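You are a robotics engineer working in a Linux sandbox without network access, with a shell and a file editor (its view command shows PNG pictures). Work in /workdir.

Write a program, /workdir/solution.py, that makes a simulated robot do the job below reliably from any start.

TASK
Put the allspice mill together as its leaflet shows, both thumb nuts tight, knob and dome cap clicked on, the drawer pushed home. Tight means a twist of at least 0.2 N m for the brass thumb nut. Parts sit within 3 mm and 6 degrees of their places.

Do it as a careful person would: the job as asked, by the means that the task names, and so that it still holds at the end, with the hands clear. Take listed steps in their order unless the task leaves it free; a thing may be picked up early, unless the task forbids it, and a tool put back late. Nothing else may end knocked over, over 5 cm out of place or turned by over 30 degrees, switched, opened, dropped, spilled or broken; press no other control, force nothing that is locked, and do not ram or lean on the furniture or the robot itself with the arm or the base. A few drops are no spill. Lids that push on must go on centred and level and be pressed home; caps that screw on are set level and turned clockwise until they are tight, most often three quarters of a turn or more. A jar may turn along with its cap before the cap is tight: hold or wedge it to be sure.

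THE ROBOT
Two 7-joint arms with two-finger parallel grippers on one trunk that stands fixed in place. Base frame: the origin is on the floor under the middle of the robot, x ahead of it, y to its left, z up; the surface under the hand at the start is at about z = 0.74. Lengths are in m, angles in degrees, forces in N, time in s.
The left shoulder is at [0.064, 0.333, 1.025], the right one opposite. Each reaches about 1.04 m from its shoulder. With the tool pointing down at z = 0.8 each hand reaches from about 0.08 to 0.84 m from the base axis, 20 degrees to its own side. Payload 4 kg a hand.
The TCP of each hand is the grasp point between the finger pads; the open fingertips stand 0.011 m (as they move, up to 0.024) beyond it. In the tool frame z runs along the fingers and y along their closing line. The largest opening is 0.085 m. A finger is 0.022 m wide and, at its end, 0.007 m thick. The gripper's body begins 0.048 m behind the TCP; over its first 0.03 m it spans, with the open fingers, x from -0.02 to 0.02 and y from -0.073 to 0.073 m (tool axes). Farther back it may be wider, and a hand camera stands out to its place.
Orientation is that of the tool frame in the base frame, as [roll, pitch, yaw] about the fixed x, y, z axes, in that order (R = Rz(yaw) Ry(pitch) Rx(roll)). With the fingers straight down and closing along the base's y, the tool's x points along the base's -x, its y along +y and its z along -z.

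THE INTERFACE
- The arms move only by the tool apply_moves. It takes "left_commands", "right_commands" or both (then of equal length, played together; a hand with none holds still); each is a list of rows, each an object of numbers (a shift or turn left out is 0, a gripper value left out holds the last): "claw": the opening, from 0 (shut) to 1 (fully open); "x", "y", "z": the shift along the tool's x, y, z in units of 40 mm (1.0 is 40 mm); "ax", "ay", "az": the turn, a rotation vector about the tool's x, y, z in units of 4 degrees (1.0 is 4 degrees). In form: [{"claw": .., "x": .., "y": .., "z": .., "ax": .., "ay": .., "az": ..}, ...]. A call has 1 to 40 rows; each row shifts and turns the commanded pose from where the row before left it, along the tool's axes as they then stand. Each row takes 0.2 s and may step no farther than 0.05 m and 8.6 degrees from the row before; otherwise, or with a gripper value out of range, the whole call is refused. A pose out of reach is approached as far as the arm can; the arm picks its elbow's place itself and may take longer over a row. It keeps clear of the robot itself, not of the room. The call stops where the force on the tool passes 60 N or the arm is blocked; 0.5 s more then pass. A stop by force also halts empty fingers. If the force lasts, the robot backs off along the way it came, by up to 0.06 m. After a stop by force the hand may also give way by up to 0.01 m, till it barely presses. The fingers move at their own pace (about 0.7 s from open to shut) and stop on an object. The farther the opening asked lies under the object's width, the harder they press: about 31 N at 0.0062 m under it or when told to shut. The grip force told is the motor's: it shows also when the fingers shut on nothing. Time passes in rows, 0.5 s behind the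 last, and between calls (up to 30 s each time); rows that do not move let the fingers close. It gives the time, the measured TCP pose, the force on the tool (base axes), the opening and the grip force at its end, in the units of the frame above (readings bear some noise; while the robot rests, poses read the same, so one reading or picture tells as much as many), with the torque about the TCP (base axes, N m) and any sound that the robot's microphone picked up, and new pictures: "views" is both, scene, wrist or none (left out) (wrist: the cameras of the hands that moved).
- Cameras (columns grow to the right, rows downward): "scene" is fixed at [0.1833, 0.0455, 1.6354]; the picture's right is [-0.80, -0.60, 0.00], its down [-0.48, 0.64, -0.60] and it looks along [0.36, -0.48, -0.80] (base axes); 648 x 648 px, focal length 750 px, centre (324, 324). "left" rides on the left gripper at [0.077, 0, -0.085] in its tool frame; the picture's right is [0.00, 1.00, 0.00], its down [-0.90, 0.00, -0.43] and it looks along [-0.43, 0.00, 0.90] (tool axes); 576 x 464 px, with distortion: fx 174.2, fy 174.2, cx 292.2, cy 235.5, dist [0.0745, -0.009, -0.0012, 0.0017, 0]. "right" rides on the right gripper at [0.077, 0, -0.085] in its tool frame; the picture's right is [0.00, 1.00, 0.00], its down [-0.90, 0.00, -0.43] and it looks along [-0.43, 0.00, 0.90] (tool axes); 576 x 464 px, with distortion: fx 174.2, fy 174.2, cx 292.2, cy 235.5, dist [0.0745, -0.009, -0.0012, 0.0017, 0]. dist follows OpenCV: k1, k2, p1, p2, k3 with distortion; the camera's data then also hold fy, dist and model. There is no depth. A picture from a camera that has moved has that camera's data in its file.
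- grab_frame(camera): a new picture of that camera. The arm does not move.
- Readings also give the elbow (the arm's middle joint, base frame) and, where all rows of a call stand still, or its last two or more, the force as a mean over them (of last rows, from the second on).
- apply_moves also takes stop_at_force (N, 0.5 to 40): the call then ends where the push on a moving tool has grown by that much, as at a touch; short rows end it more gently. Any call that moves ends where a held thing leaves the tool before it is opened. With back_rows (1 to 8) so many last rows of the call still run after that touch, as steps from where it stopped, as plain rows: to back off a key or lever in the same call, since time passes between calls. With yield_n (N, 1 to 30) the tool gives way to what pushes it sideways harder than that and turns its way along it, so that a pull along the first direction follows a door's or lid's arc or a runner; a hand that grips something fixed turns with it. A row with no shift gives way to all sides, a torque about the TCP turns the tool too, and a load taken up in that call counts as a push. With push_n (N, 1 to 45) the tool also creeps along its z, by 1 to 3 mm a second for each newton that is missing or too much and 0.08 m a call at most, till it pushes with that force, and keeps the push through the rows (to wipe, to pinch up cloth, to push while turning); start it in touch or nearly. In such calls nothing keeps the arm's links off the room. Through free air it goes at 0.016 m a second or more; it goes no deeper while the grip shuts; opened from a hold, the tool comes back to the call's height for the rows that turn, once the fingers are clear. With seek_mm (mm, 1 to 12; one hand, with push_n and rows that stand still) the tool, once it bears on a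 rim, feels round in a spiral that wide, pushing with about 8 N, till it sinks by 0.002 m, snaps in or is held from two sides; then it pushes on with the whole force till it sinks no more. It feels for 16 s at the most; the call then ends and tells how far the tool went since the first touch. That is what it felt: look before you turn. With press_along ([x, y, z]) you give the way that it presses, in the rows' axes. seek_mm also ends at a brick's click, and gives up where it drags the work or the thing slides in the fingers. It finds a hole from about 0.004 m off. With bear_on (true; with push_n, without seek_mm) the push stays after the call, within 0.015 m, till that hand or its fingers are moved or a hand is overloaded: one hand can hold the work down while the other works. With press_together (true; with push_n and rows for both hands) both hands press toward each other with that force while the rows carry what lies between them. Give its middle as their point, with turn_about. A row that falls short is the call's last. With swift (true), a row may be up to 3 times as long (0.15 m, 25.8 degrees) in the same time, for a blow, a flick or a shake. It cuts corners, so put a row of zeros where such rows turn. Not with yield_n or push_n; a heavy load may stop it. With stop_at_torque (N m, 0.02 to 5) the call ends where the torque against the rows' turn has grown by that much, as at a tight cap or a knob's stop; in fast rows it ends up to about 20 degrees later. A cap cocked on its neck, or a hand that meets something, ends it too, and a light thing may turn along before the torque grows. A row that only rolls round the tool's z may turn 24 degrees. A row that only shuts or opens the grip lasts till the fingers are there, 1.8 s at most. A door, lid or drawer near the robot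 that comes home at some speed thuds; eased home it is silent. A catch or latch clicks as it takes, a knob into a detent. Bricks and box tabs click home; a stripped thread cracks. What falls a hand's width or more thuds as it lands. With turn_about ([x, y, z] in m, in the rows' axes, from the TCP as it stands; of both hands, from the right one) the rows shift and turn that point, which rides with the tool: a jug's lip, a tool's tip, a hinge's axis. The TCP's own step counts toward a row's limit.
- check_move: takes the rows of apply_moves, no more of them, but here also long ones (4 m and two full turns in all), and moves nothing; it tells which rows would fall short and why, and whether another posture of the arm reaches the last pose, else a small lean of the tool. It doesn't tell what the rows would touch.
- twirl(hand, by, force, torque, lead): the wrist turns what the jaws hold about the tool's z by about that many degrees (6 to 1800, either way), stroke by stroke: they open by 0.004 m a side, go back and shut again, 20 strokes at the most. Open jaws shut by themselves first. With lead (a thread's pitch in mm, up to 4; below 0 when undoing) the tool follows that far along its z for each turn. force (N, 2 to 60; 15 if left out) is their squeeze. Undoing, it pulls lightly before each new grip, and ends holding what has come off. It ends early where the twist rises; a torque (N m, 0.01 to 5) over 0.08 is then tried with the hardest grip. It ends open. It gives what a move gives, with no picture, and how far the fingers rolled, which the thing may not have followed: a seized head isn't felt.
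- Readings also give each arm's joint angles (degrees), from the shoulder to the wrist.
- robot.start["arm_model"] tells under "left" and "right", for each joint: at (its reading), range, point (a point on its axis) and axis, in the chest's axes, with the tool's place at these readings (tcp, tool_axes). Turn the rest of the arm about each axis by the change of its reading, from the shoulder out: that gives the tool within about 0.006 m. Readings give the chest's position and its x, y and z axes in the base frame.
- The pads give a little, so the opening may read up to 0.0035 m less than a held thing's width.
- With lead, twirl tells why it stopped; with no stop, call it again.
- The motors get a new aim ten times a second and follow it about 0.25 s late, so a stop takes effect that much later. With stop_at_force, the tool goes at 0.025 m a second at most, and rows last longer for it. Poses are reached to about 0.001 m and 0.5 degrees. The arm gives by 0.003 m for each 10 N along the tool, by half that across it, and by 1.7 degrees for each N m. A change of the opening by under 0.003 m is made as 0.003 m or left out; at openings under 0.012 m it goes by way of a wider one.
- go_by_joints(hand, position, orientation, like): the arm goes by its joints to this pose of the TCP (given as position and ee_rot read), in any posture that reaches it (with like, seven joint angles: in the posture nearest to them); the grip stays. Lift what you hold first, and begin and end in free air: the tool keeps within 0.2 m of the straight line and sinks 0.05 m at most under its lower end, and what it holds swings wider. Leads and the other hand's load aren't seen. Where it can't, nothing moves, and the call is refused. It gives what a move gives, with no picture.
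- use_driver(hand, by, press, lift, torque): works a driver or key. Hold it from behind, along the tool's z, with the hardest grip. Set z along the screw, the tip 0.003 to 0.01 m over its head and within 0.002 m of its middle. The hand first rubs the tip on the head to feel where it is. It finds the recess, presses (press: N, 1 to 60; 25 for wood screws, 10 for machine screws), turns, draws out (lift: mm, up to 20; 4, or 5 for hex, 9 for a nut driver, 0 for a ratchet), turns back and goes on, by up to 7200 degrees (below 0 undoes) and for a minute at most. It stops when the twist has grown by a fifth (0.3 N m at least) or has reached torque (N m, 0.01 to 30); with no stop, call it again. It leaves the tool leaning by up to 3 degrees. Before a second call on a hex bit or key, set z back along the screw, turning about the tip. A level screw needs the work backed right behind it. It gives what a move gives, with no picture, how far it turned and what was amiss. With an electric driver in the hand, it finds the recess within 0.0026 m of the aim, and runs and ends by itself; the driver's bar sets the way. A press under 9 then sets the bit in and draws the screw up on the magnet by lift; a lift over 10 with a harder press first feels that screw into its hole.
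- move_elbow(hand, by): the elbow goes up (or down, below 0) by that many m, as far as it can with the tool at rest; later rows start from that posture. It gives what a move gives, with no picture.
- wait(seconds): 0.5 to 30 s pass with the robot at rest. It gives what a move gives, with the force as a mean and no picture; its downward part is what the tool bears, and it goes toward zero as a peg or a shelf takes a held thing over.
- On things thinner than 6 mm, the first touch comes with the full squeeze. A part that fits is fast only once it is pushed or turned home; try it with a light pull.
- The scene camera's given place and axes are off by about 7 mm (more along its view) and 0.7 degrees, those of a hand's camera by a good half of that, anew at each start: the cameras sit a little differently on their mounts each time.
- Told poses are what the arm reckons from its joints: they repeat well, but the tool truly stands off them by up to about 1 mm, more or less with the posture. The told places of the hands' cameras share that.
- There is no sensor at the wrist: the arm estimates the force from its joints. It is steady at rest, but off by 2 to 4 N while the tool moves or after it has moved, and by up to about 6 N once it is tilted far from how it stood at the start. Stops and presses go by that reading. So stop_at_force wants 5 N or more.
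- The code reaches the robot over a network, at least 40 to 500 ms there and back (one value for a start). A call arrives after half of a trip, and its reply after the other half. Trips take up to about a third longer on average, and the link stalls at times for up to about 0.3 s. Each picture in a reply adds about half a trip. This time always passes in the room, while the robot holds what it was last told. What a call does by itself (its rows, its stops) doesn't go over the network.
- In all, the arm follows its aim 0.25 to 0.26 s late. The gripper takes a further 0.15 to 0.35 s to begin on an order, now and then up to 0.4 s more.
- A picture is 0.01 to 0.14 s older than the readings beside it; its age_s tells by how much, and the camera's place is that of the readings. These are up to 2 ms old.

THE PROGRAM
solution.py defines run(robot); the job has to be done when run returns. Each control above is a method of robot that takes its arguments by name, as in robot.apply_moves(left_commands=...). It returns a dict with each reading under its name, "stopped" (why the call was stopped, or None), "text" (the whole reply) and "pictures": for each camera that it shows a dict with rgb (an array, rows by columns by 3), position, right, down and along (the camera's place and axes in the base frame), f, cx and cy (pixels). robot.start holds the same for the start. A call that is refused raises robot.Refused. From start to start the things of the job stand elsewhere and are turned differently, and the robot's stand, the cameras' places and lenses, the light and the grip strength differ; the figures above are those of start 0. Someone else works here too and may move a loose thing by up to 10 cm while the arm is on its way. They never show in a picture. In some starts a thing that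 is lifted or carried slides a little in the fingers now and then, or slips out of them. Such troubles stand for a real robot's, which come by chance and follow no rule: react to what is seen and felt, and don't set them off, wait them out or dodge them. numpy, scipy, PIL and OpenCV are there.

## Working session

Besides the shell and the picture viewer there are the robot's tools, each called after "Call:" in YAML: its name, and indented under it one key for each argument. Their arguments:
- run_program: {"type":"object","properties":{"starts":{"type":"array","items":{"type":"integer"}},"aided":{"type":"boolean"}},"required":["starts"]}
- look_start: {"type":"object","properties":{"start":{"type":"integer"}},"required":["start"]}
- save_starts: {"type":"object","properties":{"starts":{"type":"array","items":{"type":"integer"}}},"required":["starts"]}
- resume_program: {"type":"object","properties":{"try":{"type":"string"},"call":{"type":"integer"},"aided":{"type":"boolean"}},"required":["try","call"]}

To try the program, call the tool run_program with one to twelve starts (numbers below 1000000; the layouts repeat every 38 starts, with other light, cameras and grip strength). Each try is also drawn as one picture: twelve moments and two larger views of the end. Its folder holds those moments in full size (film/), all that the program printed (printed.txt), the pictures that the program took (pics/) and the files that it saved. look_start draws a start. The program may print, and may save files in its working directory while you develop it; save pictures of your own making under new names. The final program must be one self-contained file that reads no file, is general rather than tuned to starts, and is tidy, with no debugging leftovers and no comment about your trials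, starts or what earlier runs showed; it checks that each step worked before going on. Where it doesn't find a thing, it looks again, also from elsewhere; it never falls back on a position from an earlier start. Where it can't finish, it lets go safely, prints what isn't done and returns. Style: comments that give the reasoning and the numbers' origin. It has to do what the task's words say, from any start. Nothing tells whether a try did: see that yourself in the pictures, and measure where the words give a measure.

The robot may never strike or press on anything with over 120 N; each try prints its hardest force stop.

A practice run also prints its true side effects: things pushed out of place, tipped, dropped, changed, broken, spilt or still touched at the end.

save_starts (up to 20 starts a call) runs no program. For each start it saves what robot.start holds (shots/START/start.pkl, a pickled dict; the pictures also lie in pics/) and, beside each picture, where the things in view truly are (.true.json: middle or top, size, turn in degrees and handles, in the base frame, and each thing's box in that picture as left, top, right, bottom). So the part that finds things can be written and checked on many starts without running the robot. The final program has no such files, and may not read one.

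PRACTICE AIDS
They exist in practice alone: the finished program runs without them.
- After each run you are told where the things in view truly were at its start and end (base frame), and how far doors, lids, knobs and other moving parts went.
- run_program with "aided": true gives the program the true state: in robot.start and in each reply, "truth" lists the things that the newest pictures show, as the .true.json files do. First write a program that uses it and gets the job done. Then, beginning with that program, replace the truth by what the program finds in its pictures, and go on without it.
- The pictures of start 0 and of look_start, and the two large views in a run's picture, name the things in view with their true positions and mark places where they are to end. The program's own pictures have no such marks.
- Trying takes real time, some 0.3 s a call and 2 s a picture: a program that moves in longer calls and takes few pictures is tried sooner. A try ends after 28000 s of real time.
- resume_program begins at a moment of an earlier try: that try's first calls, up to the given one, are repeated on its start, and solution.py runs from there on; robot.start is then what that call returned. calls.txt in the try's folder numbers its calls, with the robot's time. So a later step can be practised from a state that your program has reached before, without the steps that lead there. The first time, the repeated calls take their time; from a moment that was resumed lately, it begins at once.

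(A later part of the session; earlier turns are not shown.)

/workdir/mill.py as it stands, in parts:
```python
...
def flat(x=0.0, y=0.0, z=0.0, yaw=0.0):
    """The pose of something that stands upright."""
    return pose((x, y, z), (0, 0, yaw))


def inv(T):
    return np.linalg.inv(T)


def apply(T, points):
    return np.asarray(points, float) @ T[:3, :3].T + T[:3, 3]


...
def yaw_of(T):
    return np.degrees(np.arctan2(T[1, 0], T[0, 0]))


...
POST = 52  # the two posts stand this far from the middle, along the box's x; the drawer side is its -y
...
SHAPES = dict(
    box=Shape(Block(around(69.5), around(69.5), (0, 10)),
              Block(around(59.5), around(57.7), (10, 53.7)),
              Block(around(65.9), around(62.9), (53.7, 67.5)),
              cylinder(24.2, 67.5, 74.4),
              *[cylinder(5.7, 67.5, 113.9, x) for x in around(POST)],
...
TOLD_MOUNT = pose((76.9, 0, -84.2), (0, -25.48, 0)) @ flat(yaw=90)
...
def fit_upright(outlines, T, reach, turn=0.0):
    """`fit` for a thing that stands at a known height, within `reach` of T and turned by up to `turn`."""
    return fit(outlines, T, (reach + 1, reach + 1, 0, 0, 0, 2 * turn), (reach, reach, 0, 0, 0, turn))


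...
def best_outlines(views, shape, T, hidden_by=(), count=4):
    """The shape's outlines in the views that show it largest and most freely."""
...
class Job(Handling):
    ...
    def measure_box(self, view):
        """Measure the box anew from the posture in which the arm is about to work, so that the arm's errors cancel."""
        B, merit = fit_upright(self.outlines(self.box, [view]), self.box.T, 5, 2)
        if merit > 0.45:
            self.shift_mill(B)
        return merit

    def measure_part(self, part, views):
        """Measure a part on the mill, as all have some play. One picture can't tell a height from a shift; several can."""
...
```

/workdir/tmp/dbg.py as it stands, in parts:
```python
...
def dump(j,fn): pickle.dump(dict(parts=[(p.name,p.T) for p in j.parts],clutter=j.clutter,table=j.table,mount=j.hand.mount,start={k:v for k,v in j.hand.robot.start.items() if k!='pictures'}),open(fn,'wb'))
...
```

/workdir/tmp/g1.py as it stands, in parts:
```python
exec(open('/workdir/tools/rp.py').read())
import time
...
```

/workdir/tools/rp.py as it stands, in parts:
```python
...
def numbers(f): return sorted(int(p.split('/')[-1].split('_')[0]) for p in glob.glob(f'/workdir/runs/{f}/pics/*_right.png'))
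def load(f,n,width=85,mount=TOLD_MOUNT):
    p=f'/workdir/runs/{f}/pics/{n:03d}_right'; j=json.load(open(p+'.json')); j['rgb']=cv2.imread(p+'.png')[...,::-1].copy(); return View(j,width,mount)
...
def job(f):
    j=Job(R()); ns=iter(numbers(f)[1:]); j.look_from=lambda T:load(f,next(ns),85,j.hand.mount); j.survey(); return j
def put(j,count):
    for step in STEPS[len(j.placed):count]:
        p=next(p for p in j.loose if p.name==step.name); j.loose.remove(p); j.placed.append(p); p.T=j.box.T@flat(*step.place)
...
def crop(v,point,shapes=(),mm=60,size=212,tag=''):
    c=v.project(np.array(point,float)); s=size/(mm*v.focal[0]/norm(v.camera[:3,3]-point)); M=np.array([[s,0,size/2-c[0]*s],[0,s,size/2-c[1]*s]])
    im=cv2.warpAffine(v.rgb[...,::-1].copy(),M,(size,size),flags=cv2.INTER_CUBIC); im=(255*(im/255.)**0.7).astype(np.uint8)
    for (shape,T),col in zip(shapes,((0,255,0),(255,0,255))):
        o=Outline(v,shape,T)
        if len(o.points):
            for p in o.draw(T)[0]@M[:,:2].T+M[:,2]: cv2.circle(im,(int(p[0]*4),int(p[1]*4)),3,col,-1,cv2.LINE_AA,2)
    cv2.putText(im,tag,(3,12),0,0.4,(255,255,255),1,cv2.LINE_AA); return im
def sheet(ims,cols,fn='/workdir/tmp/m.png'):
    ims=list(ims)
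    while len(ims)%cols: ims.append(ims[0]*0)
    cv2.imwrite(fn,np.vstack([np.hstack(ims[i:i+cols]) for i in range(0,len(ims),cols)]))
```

```bash
cd /workdir; ls runs/034_start182 runs/034_start182/film; tail -75 runs/034_start182/calls.txt | cut -c1-200
```

```text
runs/034_start182:
calls.txt
film
film.png
pics
printed.txt
solution.py

runs/034_start182/film:
00_0s.png
01_37s.png
02_95s.png
03_144s.png
04_209s.png
05_317s.png
06_395s.png
07_564s.png
08_824s.png
09_1029s.png
10_1213s.png
11_1365s.png
281 997.6 s apply_moves
282 1000.0 s apply_moves
283 1002.4 s apply_moves
284 1004.9 s apply_moves
285 1007.5 s apply_moves
286 1010.6 s apply_moves
287 1013.1 s apply_moves
288 1015.7 s apply_moves
289 1018.3 s apply_moves
290 1020.9 s apply_moves
291 1023.5 s apply_moves
292 1026.0 s apply_moves
293 1028.6 s apply_moves
294 1031.3 s apply_moves
295 1033.7 s apply_moves
296 1036.3 s apply_moves
297 1038.7 s apply_moves
298 1066.4 s apply_moves
299 1071.2 s apply_moves
300 1076.0 s apply_moves
301 1089.7 s apply_moves
302 1094.3 s apply_moves
303 1099.2 s apply_moves
304 1104.0 s apply_moves
305 1118.5 s apply_moves
306 1121.6 s apply_moves
307 1123.6 s apply_moves
308 1125.1 s apply_moves
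309 1126.6 s apply_moves
310 1131.2 s apply_moves
311 1136.0 s apply_moves
312 1140.8 s apply_moves
313 1142.2 s apply_moves
314 1147.0 s apply_moves
315 1151.8 s apply_moves
316 1170.5 s apply_moves
317 1175.1 s apply_moves
318 1180.0 s apply_moves
319 1184.8 s apply_moves
320 1199.5 s apply_moves
321 1202.6 s apply_moves
322 1204.6 s apply_moves
323 1206.1 s apply_moves
324 1207.5 s apply_moves
325 1212.9 s apply_moves
326 1217.7 s apply_moves
327 1222.5 s apply_moves
328 1223.9 s apply_moves
329 1228.7 s apply_moves
330 1233.5 s apply_moves
331 1251.8 s apply_moves
332 1256.5 s apply_moves
333 1261.3 s apply_moves
334 1266.1 s apply_moves
335 1280.4 s apply_moves
336 1283.6 s apply_moves
337 1285.5 s apply_moves
338 1287.1 s apply_moves
339 1288.5 s apply_moves
340 1293.1 s apply_moves
341 1298.0 s apply_moves
342 1302.7 s apply_moves
343 1304.2 s apply_moves
344 1309.0 s apply_moves
345 1313.8 s apply_moves
346 1331.3 s apply_moves
347 1336.8 s apply_moves
348 1341.6 s apply_moves
349 1346.4 s apply_moves
350 1353.0 s apply_moves
351 1356.2 s apply_moves
352 1358.1 s apply_moves
353 1359.8 s apply_moves
354 1361.3 s apply_moves
355 1364.4 s apply_moves
```

View /workdir/runs/034_start182/film.png

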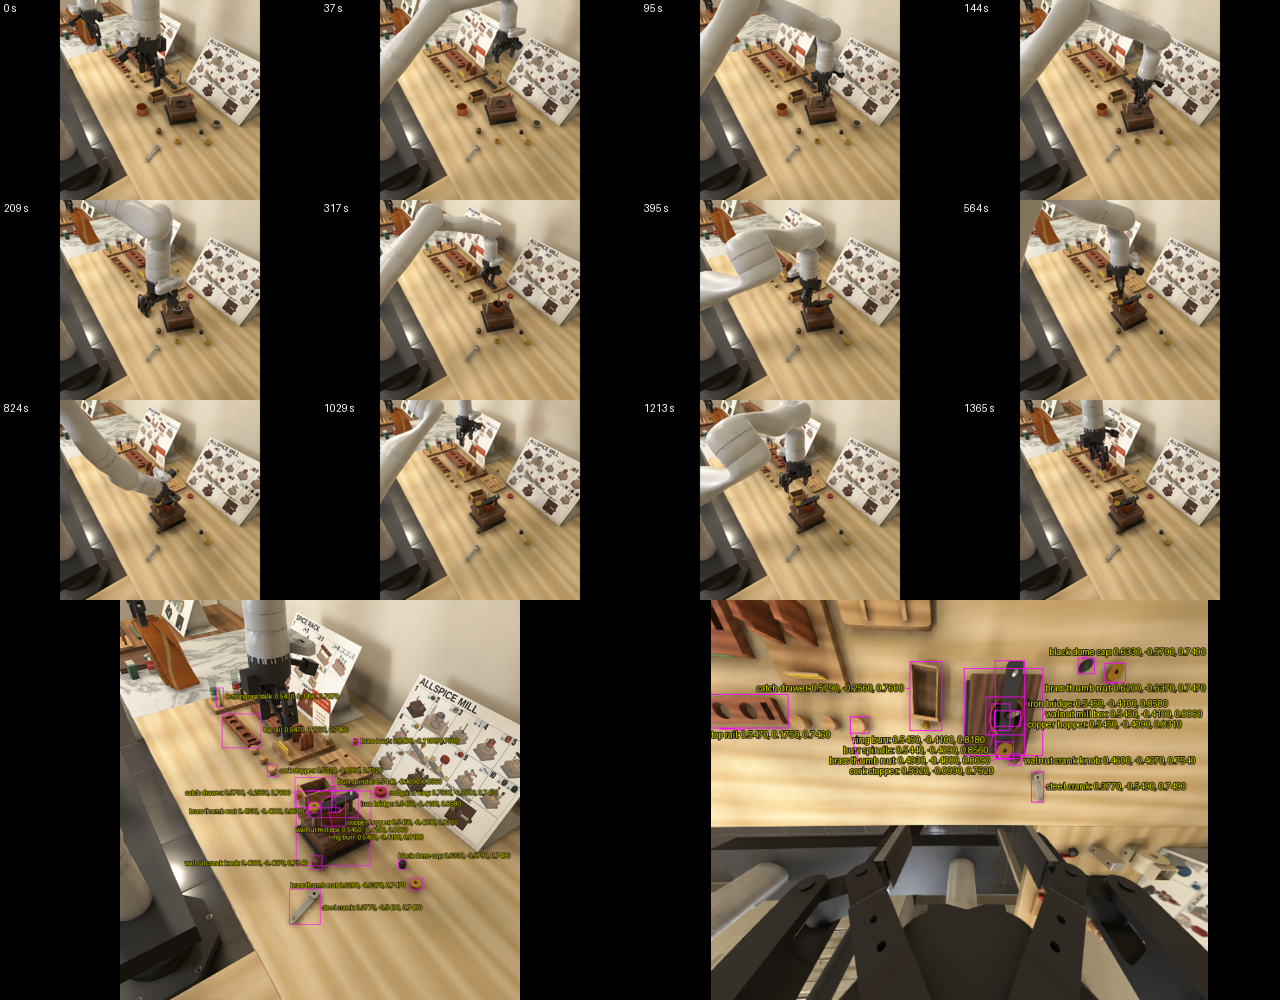

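View /workdir/runs/034_start157/film.png

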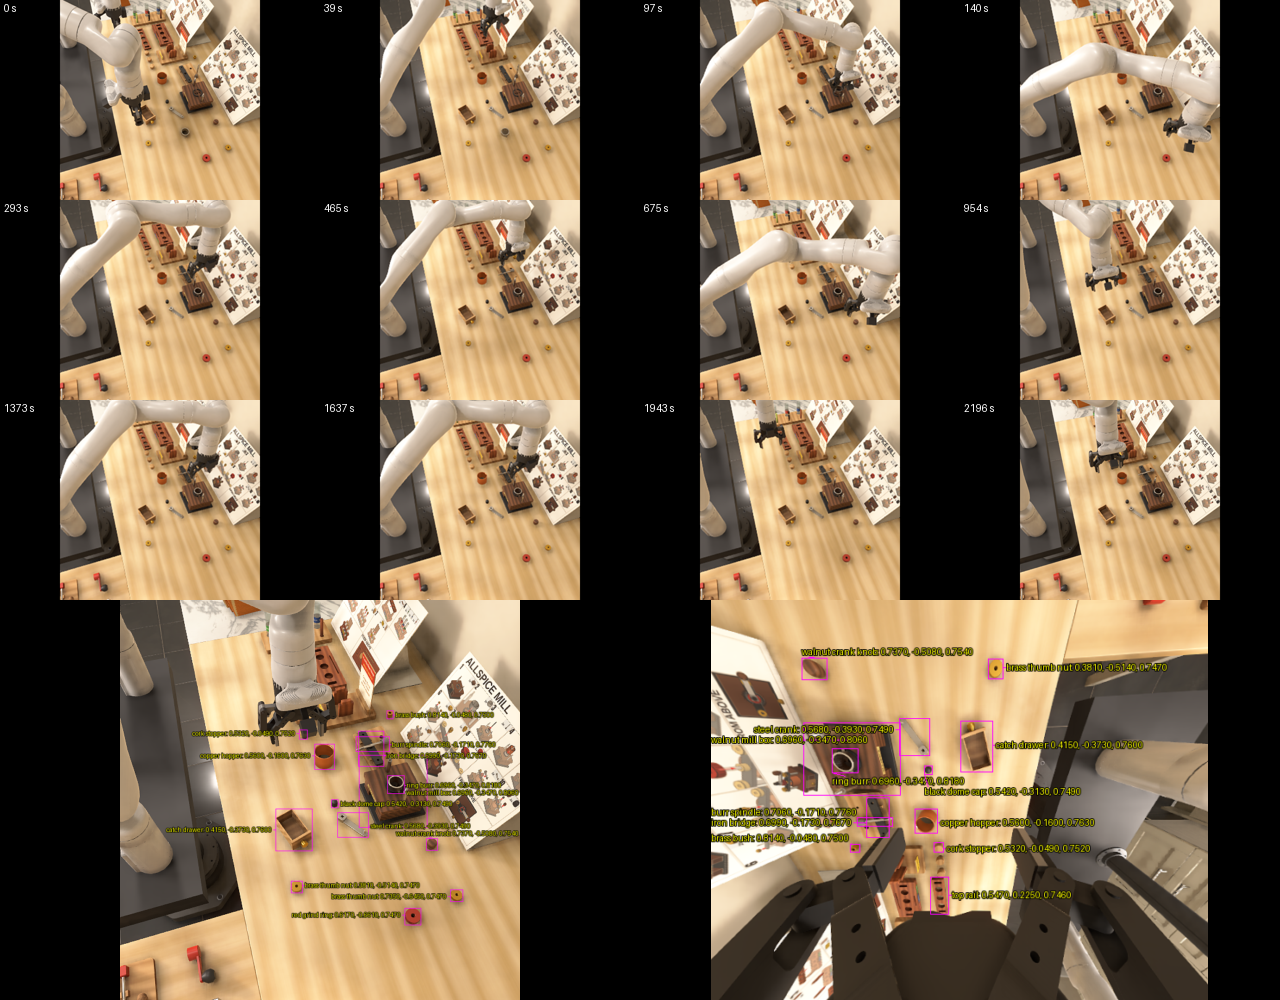

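```bash
cd /workdir; sed -n 88,260p runs/034_start182/calls.txt | awk '{printf "%s:%s ", $1,$2}'; echo; ls runs/034_start182/pics | grep right.png | wc -l; cat tools/pm.py; cat runs/034_start182/pics/050_right.json; python3 - <<'EOF'
import json,glob
import numpy as np
for f in sorted(glob.glob('/workdir/runs/034_start182/pics/*_right.json'))[45:125]:
    j=json.load(open(f)); print(f.split('/')[-1][:3], j.get('clock'), np.round(np.array(j['position'])*1000), np.round(j['along'],2), end=' | ')
EOF
```

```text
88:291.8 89:293.2 90:294.8 91:300.9 92:303.0 93:304.7 94:306.2 95:308.0 96:311.6 97:315.0 98:317.0 99:318.5 100:323.4 101:324.9 102:326.5 103:329.8 104:332.2 105:333.3 106:335.9 107:337.4 108:343.0 109:346.4 110:348.3 111:349.9 112:354.3 113:355.8 114:357.5 115:359.2 116:360.6 117:361.9 118:363.8 119:367.2 120:368.6 121:370.1 122:372.2 123:373.7 124:378.5 125:379.6 126:381.2 127:385.8 128:387.3 129:392.7 130:394.6 131:396.1 132:400.7 133:402.2 134:407.0 135:408.1 136:409.7 137:414.2 138:415.8 139:420.5 140:421.6 141:423.4 142:427.9 143:429.5 144:434.2 145:435.4 146:436.9 147:441.5 148:443.0 149:448.4 150:449.5 151:451.2 152:455.8 153:457.5 154:462.1 155:463.2 156:465.0 157:469.6 158:471.1 159:475.7 160:476.8 161:479.1 162:485.3 163:486.8 164:490.8 165:492.1 166:493.6 167:499.9 168:501.9 169:506.5 170:507.7 171:509.2 172:511.6 173:512.9 174:517.7 175:521.5 176:526.3 177:531.1 178:532.7 179:537.5 180:542.3 181:564.2 182:569.3 183:574.1 184:578.9 185:585.9 186:589.1 187:591.0 188:592.6 189:594.2 190:598.4 191:603.2 192:608.0 193:609.4 194:614.2 195:619.0 196:648.4 197:651.0 198:653.5 199:655.9 200:658.3 201:660.8 202:663.2 203:665.6 204:668.6 205:671.2 206:673.8 207:676.3 208:678.9 209:681.5 210:684.1 211:686.6 212:689.4 213:692.0 214:694.5 215:696.9 216:720.8 217:725.8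 218:730.6 219:737.7 220:742.9 221:747.7 222:752.5 223:759.6 224:762.8 225:764.7 226:766.2 227:767.7 228:771.9 229:776.6 230:781.4 231:782.9 232:787.7 233:792.5 234:824.1 235:825.6 236:826.7 237:828.1 238:832.7 239:837.5 240:842.4 241:855.9 242:857.8 243:859.4 244:860.5 245:861.9 246:865.3 247:870.1 248:874.9 249:888.1 250:891.3 251:893.2 252:894.8 253:896.7 254:898.2 255:901.0 256:905.8 257:910.6 258:926.0 259:928.5 260:931.1 
213
# montage of a run's hand pictures: pm.py folder cols n n n ...
import sys,cv2,json,numpy as np
f,cols=sys.argv[1],int(sys.argv[2]); ims=[]
for n in sys.argv[3:]:
    p=f'/workdir/runs/{f}/pics/{int(n):03d}_right'; im=cv2.imread(p+'.png'); j=json.load(open(p+'.json'))
    im=(255*(im/255.)**0.75).astype(np.uint8)
    im=cv2.resize(im,(1280//cols,1280//cols*464//576),interpolation=cv2.INTER_AREA)
    cv2.putText(im,f"{n} {np.round(np.array(j['position'])*1000)}",(3,14),0,0.45,(0,255,255),1,cv2.LINE_AA); ims.append(im)
while len(ims)%cols: ims.append(ims[0]*0)
cv2.imwrite('/workdir/tmp/m.png',np.vstack([np.hstack(ims[i:i+cols]) for i in range(0,len(ims),cols)]))
093 None [ 590. -730. 1074.] [ 0.22  0.37 -0.9 ] | 094 None [ 639. -653. 1075.] [ 0.16  0.4  -0.9 ] | 095 None [ 677. -569. 1074.] [ 0.11  0.42 -0.9 ] | 097 None [ 703. -481. 1074.] [ 0.05  0.43 -0.9 ] | 098 None [ 717. -389. 1074.] [-0.01  0.43 -0.9 ] | 099 None [ 718. -298. 1074.] [-0.07  0.42 -0.9 ] | 100 None [ 707. -207. 1075.] [-0.13  0.41 -0.9 ] | 101 None [ 683. -118. 1075.] [-0.19  0.38 -0.9 ] | 103 None [ 569. -208. 1073.] [ 0.    0.44 -0.9 ] | 104 None [ 570. -117. 1074.] [-0.01  0.43 -0.9 ] | 105 None [ 570.  -27. 1074.] [ 0.    0.43 -0.9 ] | 106 None [ 546.   40. 1074.] [-0.    0.43 -0.9 ] | 107 None [ 474. -400.  922.] [ 0.05  0.43 -0.9 ] | 109 None [ 569. -307.  924.] [-0.43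 -0.03 -0.9 ] | 110 None [ 463. -228.  922.] [ 0.09 -0.42 -0.9 ] | 111 None [ 462. -388.  938.] [ 0.11  0.42 -0.9 ] | 116 None [ 615. -519. 1085.] [-0.18  0.39 -0.9 ] | 124 None [ 617. -519. 1060.] [-0.18  0.39 -0.9 ] | 125 None [ 710. -275.  927.] [-0.01  0.43 -0.9 ] | 130 None [ 657. -476. 1050.] [-0.4   0.14 -0.9 ] | 138 None [ 659. -476. 1023.] [-0.41  0.14 -0.9 ] | 139 None [ 453. -613.  904.] [ 0.31  0.31 -0.9 ] | 143 None [ 568. -501. 1009.] [-0.18  0.39 -0.9 ] | 149 None [ 568. -502. 1018.] [-0.18  0.39 -0.9 ] | 150 None [ 569. -501. 1013.] [-0.19  0.39 -0.9 ] | 211 None [ 494. -368. 1012.] [ 0.23 -0.35 -0.91] | 212 None [ 606. -399. 1024.] [-0.39 -0.17 -0.9 ] | 214 None [ 538. -335. 1040.] [-0.01 -0.43 -0.9 ] | 215 None [ 630. -452. 1040.] [-0.42  0.09 -0.9 ] | 216 None [ 501. -523. 1041.] [ 0.15  0.4  -0.9 ] | 217 None [ 504. -512. 1025.] [ 0.15  0.4  -0.9 ] | 218 None [ 621. -449. 1014.] [-0.42  0.09 -0.9 ] | 219 None [ 538. -345. 1025.] [-0.01 -0.43 -0.9 ] | 220 None [ 576. -448. 1029.] [-0.37  0.21 -0.9 ] | 222 None [ 480. -492. 1013.] [ 0.14  0.41 -0.9 ] | 223 None [ 595. -424. 1008.] [-0.42  0.06 -0.9 ] | 224 None [ 508. -323. 1008.] [ 0.   -0.43 -0.9 ] | 229 None [ 586. -458. 1000.] [-0.37  0.22 -0.9 ] | 231 None [ 500. -522. 1041.] [ 0.16  0.4  -0.9 ] | 232 None [ 631. -451. 1039.] [-0.43  0.09 -0.9 ] | 233 None [ 538. -335. 1041.] [-0.01 -0.43 -0.9 ] | 234 None [ 539. -344. 1025.] [-0.02 -0.43 -0.9 ] | 235 None [ 621. -449. 1013.] [-0.42  0.08 -0.9 ] | 236 None [ 504. -513. 1025.] [ 0.16  0.4  -0.9 ] | 237 None [ 420. -167. 1075.] [ 0.    0.43 -0.9 ] | 239 None [ 420. -258. 1074.] [-0.    0.43 -0.9 ] | 240 None [ 420. -348. 1075.] [ 0.    0.43 -0.9 ] | 241 None [ 420. -438. 1074.] [ 0.    0.43 -0.9 ] | 242 None [ 420. -527. 1074.] [-0.    0.43 -0.9 ] |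 243 None [ 420. -618. 1074.] [ 0.    0.43 -0.9 ] | 244 None [ 420. -708. 1074.] [ 0.    0.43 -0.9 ] | 245 None [ 420. -798. 1074.] [ 0.    0.43 -0.9 ] | 246 None [ 589. -730. 1074.] [ 0.21  0.37 -0.91] | 247 None [ 639. -652. 1074.] [ 0.16  0.4  -0.9 ] | 248 None [ 678. -570. 1074.] [ 0.1   0.42 -0.9 ] | 249 None [ 703. -481. 1074.] [ 0.05  0.43 -0.9 ] | 250 None [ 718. -390. 1075.] [-0.02  0.43 -0.9 ] | 251 None [ 719. -298. 1074.] [-0.08  0.42 -0.9 ] | 252 None [ 707. -208. 1074.] [-0.14  0.41 -0.9 ] | 254 None [ 682. -118. 1075.] [-0.19  0.39 -0.9 ] | 255 None [ 570. -208. 1074.] [ 0.    0.43 -0.9 ] | 256 None [ 570. -117. 1074.] [ 0.    0.43 -0.9 ] | 257 None [ 570.  -27. 1075.] [ 0.    0.43 -0.9 ] | 258 None [ 547.   41. 1075.] [-0.    0.43 -0.9 ] | 259 None [ 476. -492. 1006.] [ 0.13  0.41 -0.9 ] | 261 None [ 590. -424. 1007.] [-0.42  0.07 -0.9 ] | 262 None [ 503. -323. 1007.] [ 0.01 -0.43 -0.9 ] | 263 None [ 572. -450. 1028.] [-0.38  0.22 -0.9 ] | 264 None [ 476. -493. 1008.] [ 0.14  0.4  -0.9 ] | 265 None [ 591. -425. 1008.] [-0.42  0.07 -0.9 ] | 266 None [ 505. -325. 1008.] [ 0.   -0.43 -0.9 ] | 272 None [ 580. -458. 1000.] [-0.37  0.22 -0.9 ] | 273 None [ 501. -523. 1040.] [ 0.16  0.4  -0.9 ] | 274 None [ 630. -451. 1041.] [-0.42  0.08 -0.9 ] | 275 None [ 538. -335. 1040.] [-0.01 -0.43 -0.9 ] | 276 None [ 539. -345. 1025.] [-0.02 -0.43 -0.9 ] | 277 None [ 621. -449. 1013.] [-0.42  0.08 -0.9 ] | 278 None [ 504. -513. 1025.] [ 0.16  0.4  -0.9 ] | 284 None [ 559. -312.  985.] [-0.01 -0.43 -0.9 ] | 285 None [ 606. -449.  996.] [-0.42  0.09 -0.9 ] | cat: runs/034_start182/pics/050_right.json: No such file or directory
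```

```bash
cd /workdir; export OMP_NUM_THREADS=1 OPENBLAS_NUM_THREADS=1; cat > tmp/h1.py <<'EOF'
exec(open('/workdir/tools/rp.py').read())
f='034_start182'; ns=numbers(f); print(ns[:60])
j=job(f); print(V:=np.r_[(inv(TOLD_MOUNT)@j.hand.mount)[:3,3]], j.box.T[:3,3], yaw_of(j.box.T))
j.box.T=flat(545,-410,j.table,178)
put(j,5)
v=load(f,150,40,j.hand.mount); print('box',j.measure_box(v), j.box.T[:3,3], yaw_of(j.box.T))
nut=j.placed[-1]; seat=flat(POST,0,122)
views=[load(f,211,34,j.hand.mount),load(f,212,85,j.hand.mount)]
print('box',j.measure_box(views[-1]), j.box.T[:3,3], yaw_of(j.box.T))
nut.T=j.box.T@seat; T0=nut.T
m=j.measure_part(nut,views); print(m,(inv(j.box.T)@nut.T)[:3,3])
ims=[]
for n in (149,150,211,212,214,215,216,217,218,219):
    v=load(f,n,85,j.hand.mount); ims.append(crop(v,apply(T0,(0,0,7)),[(nut.shape,T0),(nut.shape,nut.T)],70,256,str(n)))
sheet(ims,5)
pickle.dump((j.hand.mount,j.box.T),open('/workdir/tmp/h1.pkl','wb'))
EOF
python3 tmp/h1.py
```

```text
[0, 2, 4, 5, 6, 8, 9, 10, 12, 13, 15, 16, 18, 19, 21, 22, 24, 25, 27, 28, 29, 31, 33, 34, 36, 45, 46, 48, 49, 51, 56, 62, 64, 69, 76, 77, 82, 83, 85, 86, 87, 88, 89, 91, 92, 93, 94, 95, 97, 98, 99, 100, 101, 103, 104, 105, 106, 107, 109, 110]
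[-1.63  4.07 -1.88] [ 624.42 -422.81  739.68] 159.05241438499053
box 0.12165046030606418 [ 545.   -410.    739.68] 178.0
box 0.28682107008353985 [ 545.   -410.    739.68] 178.0
-0.0031271032633873566 [ 52.   0. 122.]
```

View /workdir/tmp/m.png

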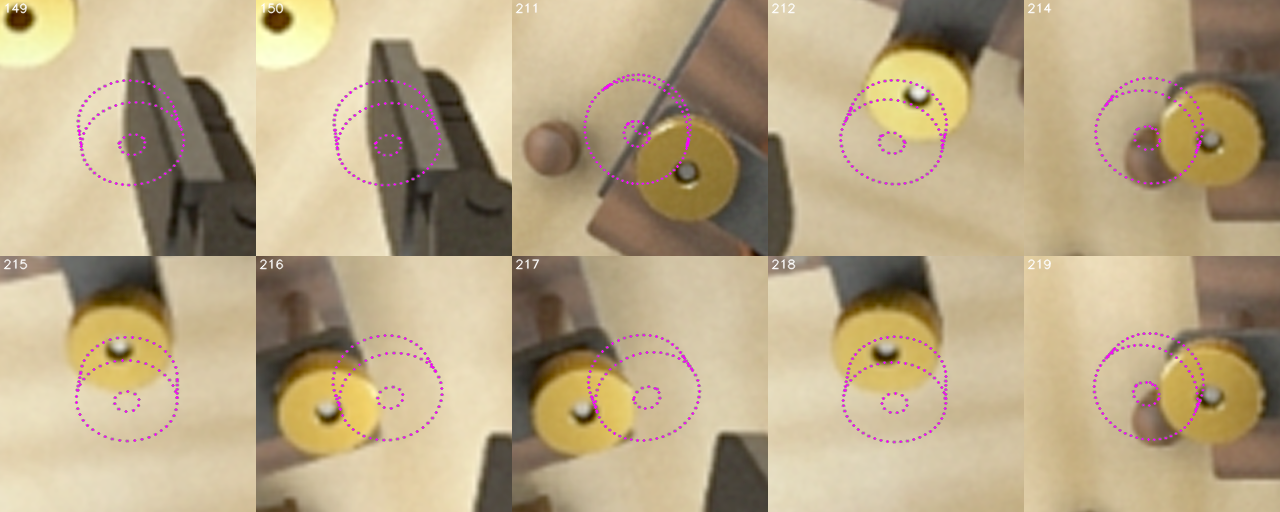

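```bash
cd /workdir; export OMP_NUM_THREADS=1 OPENBLAS_NUM_THREADS=1; cat > tmp/h2.py <<'EOF'
exec(open('/workdir/tools/rp.py').read())
f='034_start182'; ns=numbers(f); mount,B=pickle.load(open('/workdir/tmp/h1.pkl','rb'))
box=SHAPES['box']
for group in ([45,46,48],[56,62,64],[77,82,83],[116,124],[130,138],[143],[149,150],[211,212],[214,215,216],[217,218,219],[231,232,233],[273,274,275]):
    views=[load(f,n,85,mount) for n in group]
    r=max((fit_upright(best_outlines(views,box,T),T,25,20)[::-1] for T in (flat(545,-410,739.7,178),flat(565,-420,739.7,175),flat(580,-400,739.7,165),flat(600,-420,739.7,165))),key=lambda r:r[0])
    print(group,'%.2f'%r[0],r[1][:2,3],'%.1f'%yaw_of(r[1]),'post',apply(r[1],(52,0,0))[:2])
EOF
python3 tmp/h2.py; python3 tools/pm.py 034_start182 4 130 138 139 143 149 150 211 212
```

```text
[45, 46, 48] 0.34 [ 585.92 -446.78] 163.7 post [ 536.01 -432.19]
[56, 62, 64] 0.31 [ 585.97 -444.7 ] 160.1 post [ 537.07 -427.03]
[77, 82, 83] 0.32 [ 584.62 -446.81] 162.5 post [ 535.03 -431.18]
[116, 124] 0.38 [ 586.73 -445.89] 160.3 post [ 537.76 -428.39]
[130, 138] 0.32 [ 587.04 -443.8 ] 160.2 post [ 538.13 -426.16]
[143] 0.31 [ 569.59 -444.7 ] 160.3 post [ 520.64 -427.15]
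[149, 150] 0.28 [ 564.48 -442.63] 160.3 post [ 515.53 -425.08]
[211, 212] 0.43 [ 560.71 -409.59] 179.5 post [ 508.71 -409.16]
[214, 215, 216] 0.43 [ 561.35 -409.56] 179.5 post [ 509.35 -409.14]
[217, 218, 219] 0.43 [ 561.13 -409.65] 179.5 post [ 509.13 -409.16]
[231, 232, 233] 0.45 [ 556.77 -410.16] -179.6 post [ 504.77 -410.48]
[273, 274, 275] 0.44 [ 552.87 -410.18] -179.8 post [ 500.87 -410.34]
```

View /workdir/tmp/m.png

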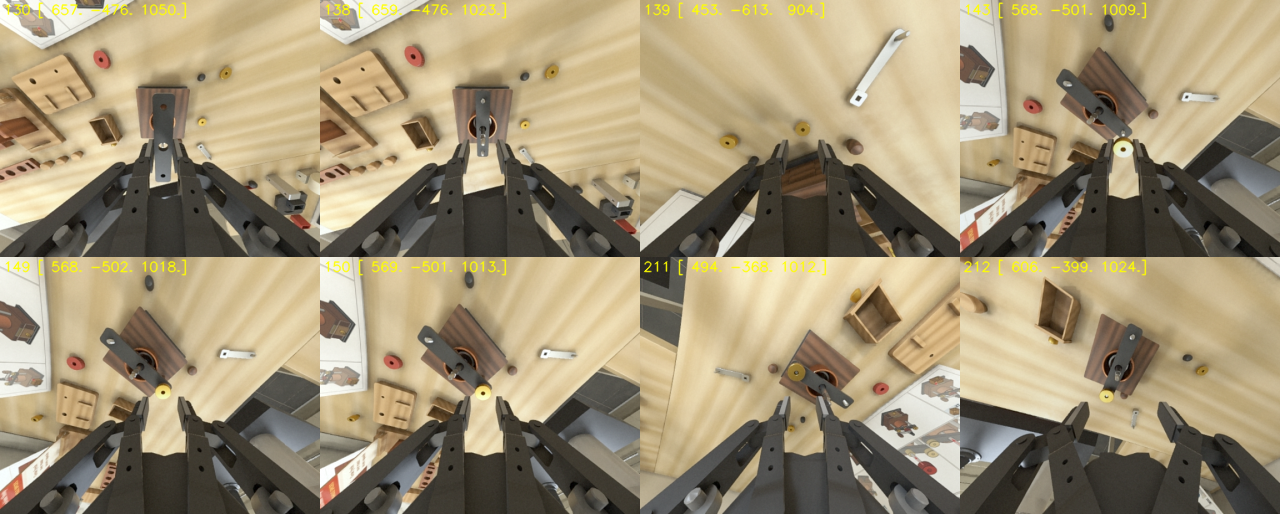

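```bash
cd /workdir; cat src/f_hand.py; tail -12 runs/034_start178/calls.txt
```

```text
# ---------------------------------------------------------------------------
# The arm
# ---------------------------------------------------------------------------

FINGERS_DOWN = pose(turn=(0, 180, 0))


def tool_pose(place, yaw, tilt=0.0):
    """Fingers down. At yaw 0 the camera is on the robot's side; a tilt above 0 lowers the camera."""
    return pose(place) @ flat(yaw=yaw) @ pose(turn=(0, -tilt, 0)) @ FINGERS_DOWN


def tool_angles(T):
    """Yaw and tilt of a tool pose."""
    return np.degrees(np.arctan2(-T[0, 1], T[1, 1])), np.degrees(np.arctan2(-T[2, 0], -T[2, 2]))


def between(A, B, step=45.0, turn_step=8.0):
    """Poses along the straight way from A to B; the default steps are just under a row's limits."""
    shift, turn = B[:3, 3] - A[:3, 3], turn_of(inv(A) @ B)
    n = max(int(np.ceil(max(norm(shift) / step, norm(turn) / turn_step))), 1)
    return [moved(A, shift * k / n) @ pose(turn=turn * k / n) for k in range(1, n + 1)]


def read_pose(reply, side):
    T = pose(np.asarray(reply[side + '_position']) * 1000)
    T[:3, :3] = Rotation.from_euler('xyz', reply[side + '_ee_rot'], degrees=True).as_matrix()
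    return T


def rows_through(start, poses):
    steps = [inv(A) @ B for A, B in zip([start, *poses], poses)]
    return [dict(zip(('x', 'y', 'z', 'ax', 'ay', 'az'), np.r_[s[:3, 3] / 40, turn_of(s) / 4].round(5).tolist())) for s in steps]


class Trouble(Exception):
    """A step didn't work, but may when it is tried again."""


class Astray(Trouble):
    """Things aren't where they were thought to be, so the bench has to be surveyed anew."""


class Hand:
    """The right hand."""

    def __init__(self, robot):
        self.robot = robot
        self.mount, self.biases, self.heard = TOLD_MOUNT, [], ''
        joints = robot.start['arm_model']['right']
        shoulder, elbow, wrist = np.array(joints['point'])[1::2] * 1000
        self.shoulder = np.array(robot.start['chest position']) * 1000 + shoulder @ np.array(robot.start['chest axes'])
        self.length = norm(np.array(joints['tcp']) * 1000 - wrist)
        self.upper_arm, self.forearm = norm(elbow - shoulder), norm(wrist - elbow)
        self.reach = self.upper_arm + self.forearm - 15  # a little short of a straight elbow
        self.note(robot.start)
        self.aim = self.T

    def note(self, reply):
        self.reply = reply
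        self.T = read_pose(reply, 'right')
        yaw, self.tilt = tool_angles(self.T)
        self.joints = reply['right_joint angles']
        wound = self.middle_yaw(self.T) + self.joints[6]
        self.yaw = wound + wrap(yaw - wound)  # counted along with the last joint, so beyond a full turn
        self.width, self.force = reply['right_width'] * 1000, np.array(reply['right_ft_force'])
        text = reply.get('text', '')
        self.stopped = reply.get('stopped') or ('out of reach' if 'out of reach' in text else None)
        self.heard += ''.join(row for row in text.splitlines() if row.startswith('heard'))

    def send(self, rows, width=None, look=False, **options):
        """Run the rows; tells whether the arm got to the end of them."""
        if width is not None:
            rows[0]['claw'] = float(np.clip(width / OPEN, 0, 1))
        for i in range(0, len(rows), 40):
            if look and i + 40 >= len(rows):
                options['views'] = 'wrist'
            try:
                self.note(self.robot.apply_moves(right_commands=rows[i:i + 40], **options))
            except self.robot.Refused as refusal:
                raise Trouble(f'a move was refused ({refusal})') from refusal
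            if self.stopped or 'push_n' in options:
                self.aim = self.T
            if self.stopped:
                return False
        return True

    def follow(self, poses, width=None, **options):
        """Go through the poses, counted from the measured pose so that errors don't add up.

        Friction leaves the arm up to 1 mm behind its aim. Making up for all of that would overshoot, so half is left."""
        start = moved(self.T, np.clip((self.aim - self.T)[:3, 3], -1, 1) / 2)
        self.aim = poses[-1]
        return self.send(rows_through(start, poses), width, **options)

    def go(self, T, step=45.0, **options):
        return self.follow(between(self.T, T, step), **options)

    def stay(self, rows, **options):
        """Rows that stand still, for the pushing and feeling that the arm does by itself."""
        return self.send([dict(z=0.0) for _ in range(rows)], **options)

    def grip(self, width):
        return self.stay(1, width=width)

    def roll(self, yaw, **options):
        """Turn the upright tool about its own axis to this yaw; such rows may turn by 24 degrees."""
        count = int(abs(yaw - self.yaw) / 23) + 1
        return self.send([dict(az=float(self.yaw - yaw) / count / 4) for _ in range(count)], **options)

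    @property
    def flipped(self):
        """Whether the shoulder or the wrist has passed its straight position, after which other joints soon end."""
        return self.joints[1] < -10 or self.joints[5] < 0 and abs(self.joints[4]) > 90 and abs(self.tilt) < 30

    def unwind(self, height):
        """Go by the joints to the usual posture, with the elbow up. The hand swings wide, so it first rises."""
        for _ in range(3):
            if self.through([moved(self.T, (height - self.T[2, 3]) * UP)]):
                break
            self.roll(self.yaw - np.clip(self.joints[6], -45, 45))
        place = (np.array([480, self.shoulder[1], height]) / 1000).tolist()
        try:
            self.note(self.robot.go_by_joints(hand='right', position=place, orientation=[180, 0, 0], like=[0, 17, 0, 85, 0, 78, 0]))
        except self.robot.Refused as refusal:
            raise Trouble(f"the arm's posture can't be changed ({refusal})") from refusal
        self.aim = self.T

    def view(self):
        """The picture from where the hand stands."""
        pictures = self.reply.get('pictures') or {}
        picture = pictures['right'] if 'right' in pictures else self.robot.grab_frame(camera='right')['pictures']['right']
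        view = View(picture, self.width, self.mount)
        # The camera's told place is the steadier reading, but lies a constant way off the arm's own.
        self.biases.append(self.T[:3, 3] - view.tool[:3, 3])
        view.tool = moved(view.tool, np.median(self.biases, axis=0))
        return view

    def middle_yaw(self, T):
        """The yaw at which the last joint is in the middle of its range, with the hand at T."""
        return 180 + np.degrees(np.arctan2(*(T[:3, 3] - self.shoulder)[1::-1]))

    def yaw_at(self, T):
        """The yaw of T, counted so that it lies within the last joint's range."""
        return self.middle_yaw(T) + wrap(tool_angles(T)[0] - self.middle_yaw(T))

    def strain(self, T, rise=0.0):
        """A cost for how near the joints come to their ends at T and on the way up from it; under 1 is comfortable."""
        spare = min(self.spare(T), self.spare(moved(T, rise * UP)))
        twist = abs(self.yaw_at(T) - self.middle_yaw(T))  # the joint ends at 175
        bend = self.wrist_bend(T)  # this one at 117
        return (max(1 - spare / 25, 0) ** 2 + max(-spare, 0) * 5
                + max((twist - 120) / 38, 0) ** 4 + max((bend - 95) / 15, 0) ** 4)

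    def wrist(self, T):
        """The wrist's place from the shoulder, with the tool at T."""
        return T[:3, 3] - self.length * T[:3, 2] - self.shoulder

    def wrist_bend(self, T):
        """The angle between the forearm and the tool, with the elbow up."""
        x, y, z = self.wrist(T)
        far = norm((x, y, z))
        dip = np.arccos(np.clip((far ** 2 + self.forearm ** 2 - self.upper_arm ** 2) / (2 * far * self.forearm), -1, 1))
        slope, bearing = np.arcsin(z / far) - dip, np.arctan2(y, x)
        forearm = np.array([np.cos(slope) * np.cos(bearing), np.cos(slope) * np.sin(bearing), np.sin(slope)])
        return np.degrees(np.arccos(np.clip(forearm @ T[:3, 2], -1, 1)))

    def spare(self, T):
        """How much farther the arm could stretch at this pose, or fold, whichever is less."""
        far = norm(self.wrist(T))
        return min(self.reach - far, far - 270)  # the elbow's stop keeps the wrist about 245 mm from the shoulder

    def within_reach(self, T):
        """T, drawn level toward the shoulder or away from it as far as the arm needs."""
        wrist = self.wrist(T)
        level = norm(wrist[:2])
        wanted = np.clip(level, *np.sqrt(np.maximum(np.array([270, self.reach]) ** 2 - wrist[2] ** 2, 0)))
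        return moved(T, (*wrist[:2] * (wanted / level - 1), 0))

    def way_to(self, goal, pace):
        """Poses from here to the goal, which turn the way that keeps the last joint in its range."""
        start = np.r_[self.T[:3, 3], self.yaw, self.tilt]
        change = np.r_[goal[:3, 3], self.yaw_at(goal), tool_angles(goal)[1]] - start
        count = int(max(norm(change[:2]) / pace, norm(change[3:]) / 7.5)) + 1
        return [tool_pose(x[:3], *x[3:]) for x in np.linspace(start, start + change, count + 1)]

    def through(self, corners, pace=45.0, **options):
        """Go straight from corner to corner. A corner that is given twice makes a pause, so that it isn't cut."""
        corners = [self.T, *map(self.within_reach, corners)]
        return self.follow([T for A, B in zip(corners, corners[1:]) for T in between(A, B, pace + 3, 8.4)], **options)
309 831.1 s apply_moves
310 834.1 s apply_moves
311 835.4 s apply_moves
312 837.1 s apply_moves
313 839.4 s apply_moves
314 842.8 s apply_moves
315 846.5 s apply_moves
316 848.8 s apply_moves
317 849.7 s apply_moves
318 851.1 s apply_moves
319 854.0 s apply_moves
320 855.0 s apply_moves
```

```bash
cd /workdir; python3 - <<'EOF'
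import cv2,numpy as np
ims=[cv2.imread(f'/workdir/runs/034_start182/film/{n}.png') for n in ('06_395s','07_564s')]
print(ims[0].shape); cv2.imwrite('tmp/m.png',np.hstack(ims))
EOF
grep -h "apply_moves" runs/029_start22/log.txt | grep "stop_at_torque" | head -24 | sed -e 's/.*apply_moves//' | cut -c1-230
```

```text
(400, 640, 3)
 n=12  {'stop_at_torque': 0.4} -> [ 631.5 -264.4  887.6] [180.0, -0.1, -128.0] F [0.8, 2.6, -2.0] T [-0.22, -0.3, 0.01] w 0.0252 43.8 J [  34   54   61   73  -46   78 -104] 
 n=12  {'stop_at_torque': 0.4} -> [ 631.2 -264.4  887.6] [179.9, 0.0, -127.9] F [0.2, 0.4, -1.4] T [-0.07, -0.04, -0.04] w 0.0252 44.4 J [  34   54   61   73  -46   78 -104] 
 n=12  {'stop_at_torque': 0.4} -> [ 631.  -264.7  887.7] [179.9, -0.1, -127.7] F [0.6, 1.2, -0.3] T [-0.28, 0.01, 0.16] w 0.0252 36.2 J [  34   54   61   73  -46   78 -104] 
 n=12  {'stop_at_torque': 0.4} -> [ 631.1 -264.5  887.6] [180.0, 0.0, -128.0] F [1.3, -0.2, -1.8] T [-0.09, -0.13, 0.12] w 0.0252 36.0 J [  34   54   61   73  -46   78 -104] 
 n=12  {'stop_at_torque': 0.4} -> [ 631.3 -264.2  887.3] [179.9, 0.0, -128.0] F [-0.2, 0.3, -1.1] T [-0.33, -0.13, 0.04] w 0.0252 44.3 J [  34   54   60   73  -46   78 -104] 
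 n=12  {'stop_at_torque': 0.4} -> [ 630.7 -264.7  888.2] [-180.0, 0.3, -128.1] F [0.3, -0.8, -2.8] T [0.0, -0.01, 0.03] w 0.0252 36.4 J [ 37  59  71  73 -55  83 -99] 
 n=12  {'stop_at_torque': 0.4} -> [ 631.  -264.7  887.3] [179.8, 0.0, -127.9] F [-0.4, -0.5, -1.8] T [-0.24, -0.18, 0.08] w 0.0252 35.8 J [ 37  59  71  73 -55  84 -99] 
 n=12  {'stop_at_torque': 0.4} -> [ 631.1 -264.5  888.1] [-180.0, -0.1, -127.8] F [1.4, -0.6, -0.4] T [-0.1, 0.0, 0.27] w 0.0252 37.0 J [ 37  59  71  73 -54  84 -99] 
 n=12  {'stop_at_torque': 0.4} -> [ 630.7 -262.9  887.8] [180.0, -0.3, 117.3] F [-0.3, 2.2, -1.1] T [-0.1, -0.11, -0.1] w 0.0252 36.7 J [-13  50 -42  70  33  71  89] stopped in row 3: the torque grew by the amount asked; the comma
 n=11  {'stop_at_torque': 0.4} -> [ 631.2 -264.4  888.7] [179.9, -0.1, 113.1] F [0.1, 0.1, -3.3] T [-0.02, -0.12, 0.13] w 0.0252 44.4 J [-12  49 -38  70  30  70  87] stopped in row 2: the torque grew by the amount asked; the comma
 n=11  {'stop_at_torque': 0.4} -> [ 631.4 -265.   888.8] [-179.8, -0.2, 109.8] F [1.9, 0.6, -2.0] T [-0.47, 0.04, -0.03] w 0.0256 37.1 J [-10  48 -35  70  27  70  85] stopped in row 2: the torque grew by the amount asked; the comm
 n=12  {'stop_at_torque': 0.4} -> [ 636.3 -368.5  888.1] [180.0, 0.2, -138.4] F [1.4, -1.2, -0.9] T [0.04, 0.05, 0.06] w 0.0256 36.9 J [  26   59   71   72  -55   84 -100] 
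 n=12  {'stop_at_torque': 0.4} -> [ 636.3 -368.6  888.5] [-179.8, 0.0, -138.7] F [-1.8, -1.4, -1.1] T [-0.51, 0.07, 0.2] w 0.0256 44.5 J [  26   59   71   72  -54   84 -100] 
 n=12  {'stop_at_torque': 0.4} -> [ 636.5 -368.5  888.2] [-180.0, -0.2, -138.3] F [0.7, -2.3, 0.3] T [-0.07, -0.35, 0.08] w 0.0252 44.5 J [  24   56   64   72  -48   80 -103] 
 n=12  {'stop_at_torque': 0.4} -> [ 635.9 -368.7  887.5] [-179.9, 0.0, -138.7] F [3.9, -3.2, -0.9] T [-0.14, 0.16, -0.11] w 0.0252 35.9 J [  25   56   64   72  -49   80 -103] 
 n=12  {'stop_at_torque': 0.4} -> [ 636.3 -368.6  888. ] [-179.9, 0.0, -138.6] F [0.9, -0.7, -1.7] T [-0.45, 0.06, 0.16] w 0.0252 44.5 J [  25   56   64   72  -49   80 -103] 
 n=12  {'stop_at_torque': 0.4} -> [ 636.2 -368.7  888.1] [-179.9, -0.1, -138.8] F [0.4, -3.6, -1.5] T [-0.25, -0.06, 0.05] w 0.0252 36.0 J [  25   56   64   72  -48   80 -103] 
 n=12  {'stop_at_torque': 0.4} -> [ 635.7 -369.1  888.3] [-179.9, -0.1, -138.7] F [0.9, -1.9, -1.3] T [-0.34, 0.14, -0.02] w 0.0252 36.3 J [  25   56   64   72  -48   80 -103] 
 n=12  {'stop_at_torque': 0.4} -> [ 636.3 -368.5  888. ] [-180.0, -0.3, -138.4] F [0.4, -2.8, -2.1] T [-0.09, -0.05, 0.32] w 0.0252 36.6 J [  24   56   64   72  -49   80 -103] 
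 n=12  {'stop_at_torque': 0.4} -> [ 636.4 -367.7  888.3] [-179.9, -0.4, 109.9] F [0.5, 1.5, -1.8] T [-0.19, -0.27, 0.01] w 0.0252 36.5 J [-25  52 -46  69  36  73  90] stopped in row 2: the torque grew by the amount asked; the comm
 n=11  {'stop_at_torque': 0.4} -> [ 636.7 -368.7  888.7] [180.0, -0.1, 105.1] F [0.8, 1.5, -0.4] T [-0.35, 0.1, -0.12] w 0.0252 44.9 J [-24  51 -43  69  34  72  87] stopped in row 2: the torque grew by the amount asked; the comman
 n=11  {'stop_at_torque': 0.4} -> [ 636.5 -368.6  888.6] [180.0, -0.2, 75.0] F [1.7, 1.4, -0.6] T [-0.31, -0.04, 0.15] w 0.0252 35.9 J [-14  46 -19  70  15  67  69] stopped in row 2: the torque grew by the amount asked; the comman
```

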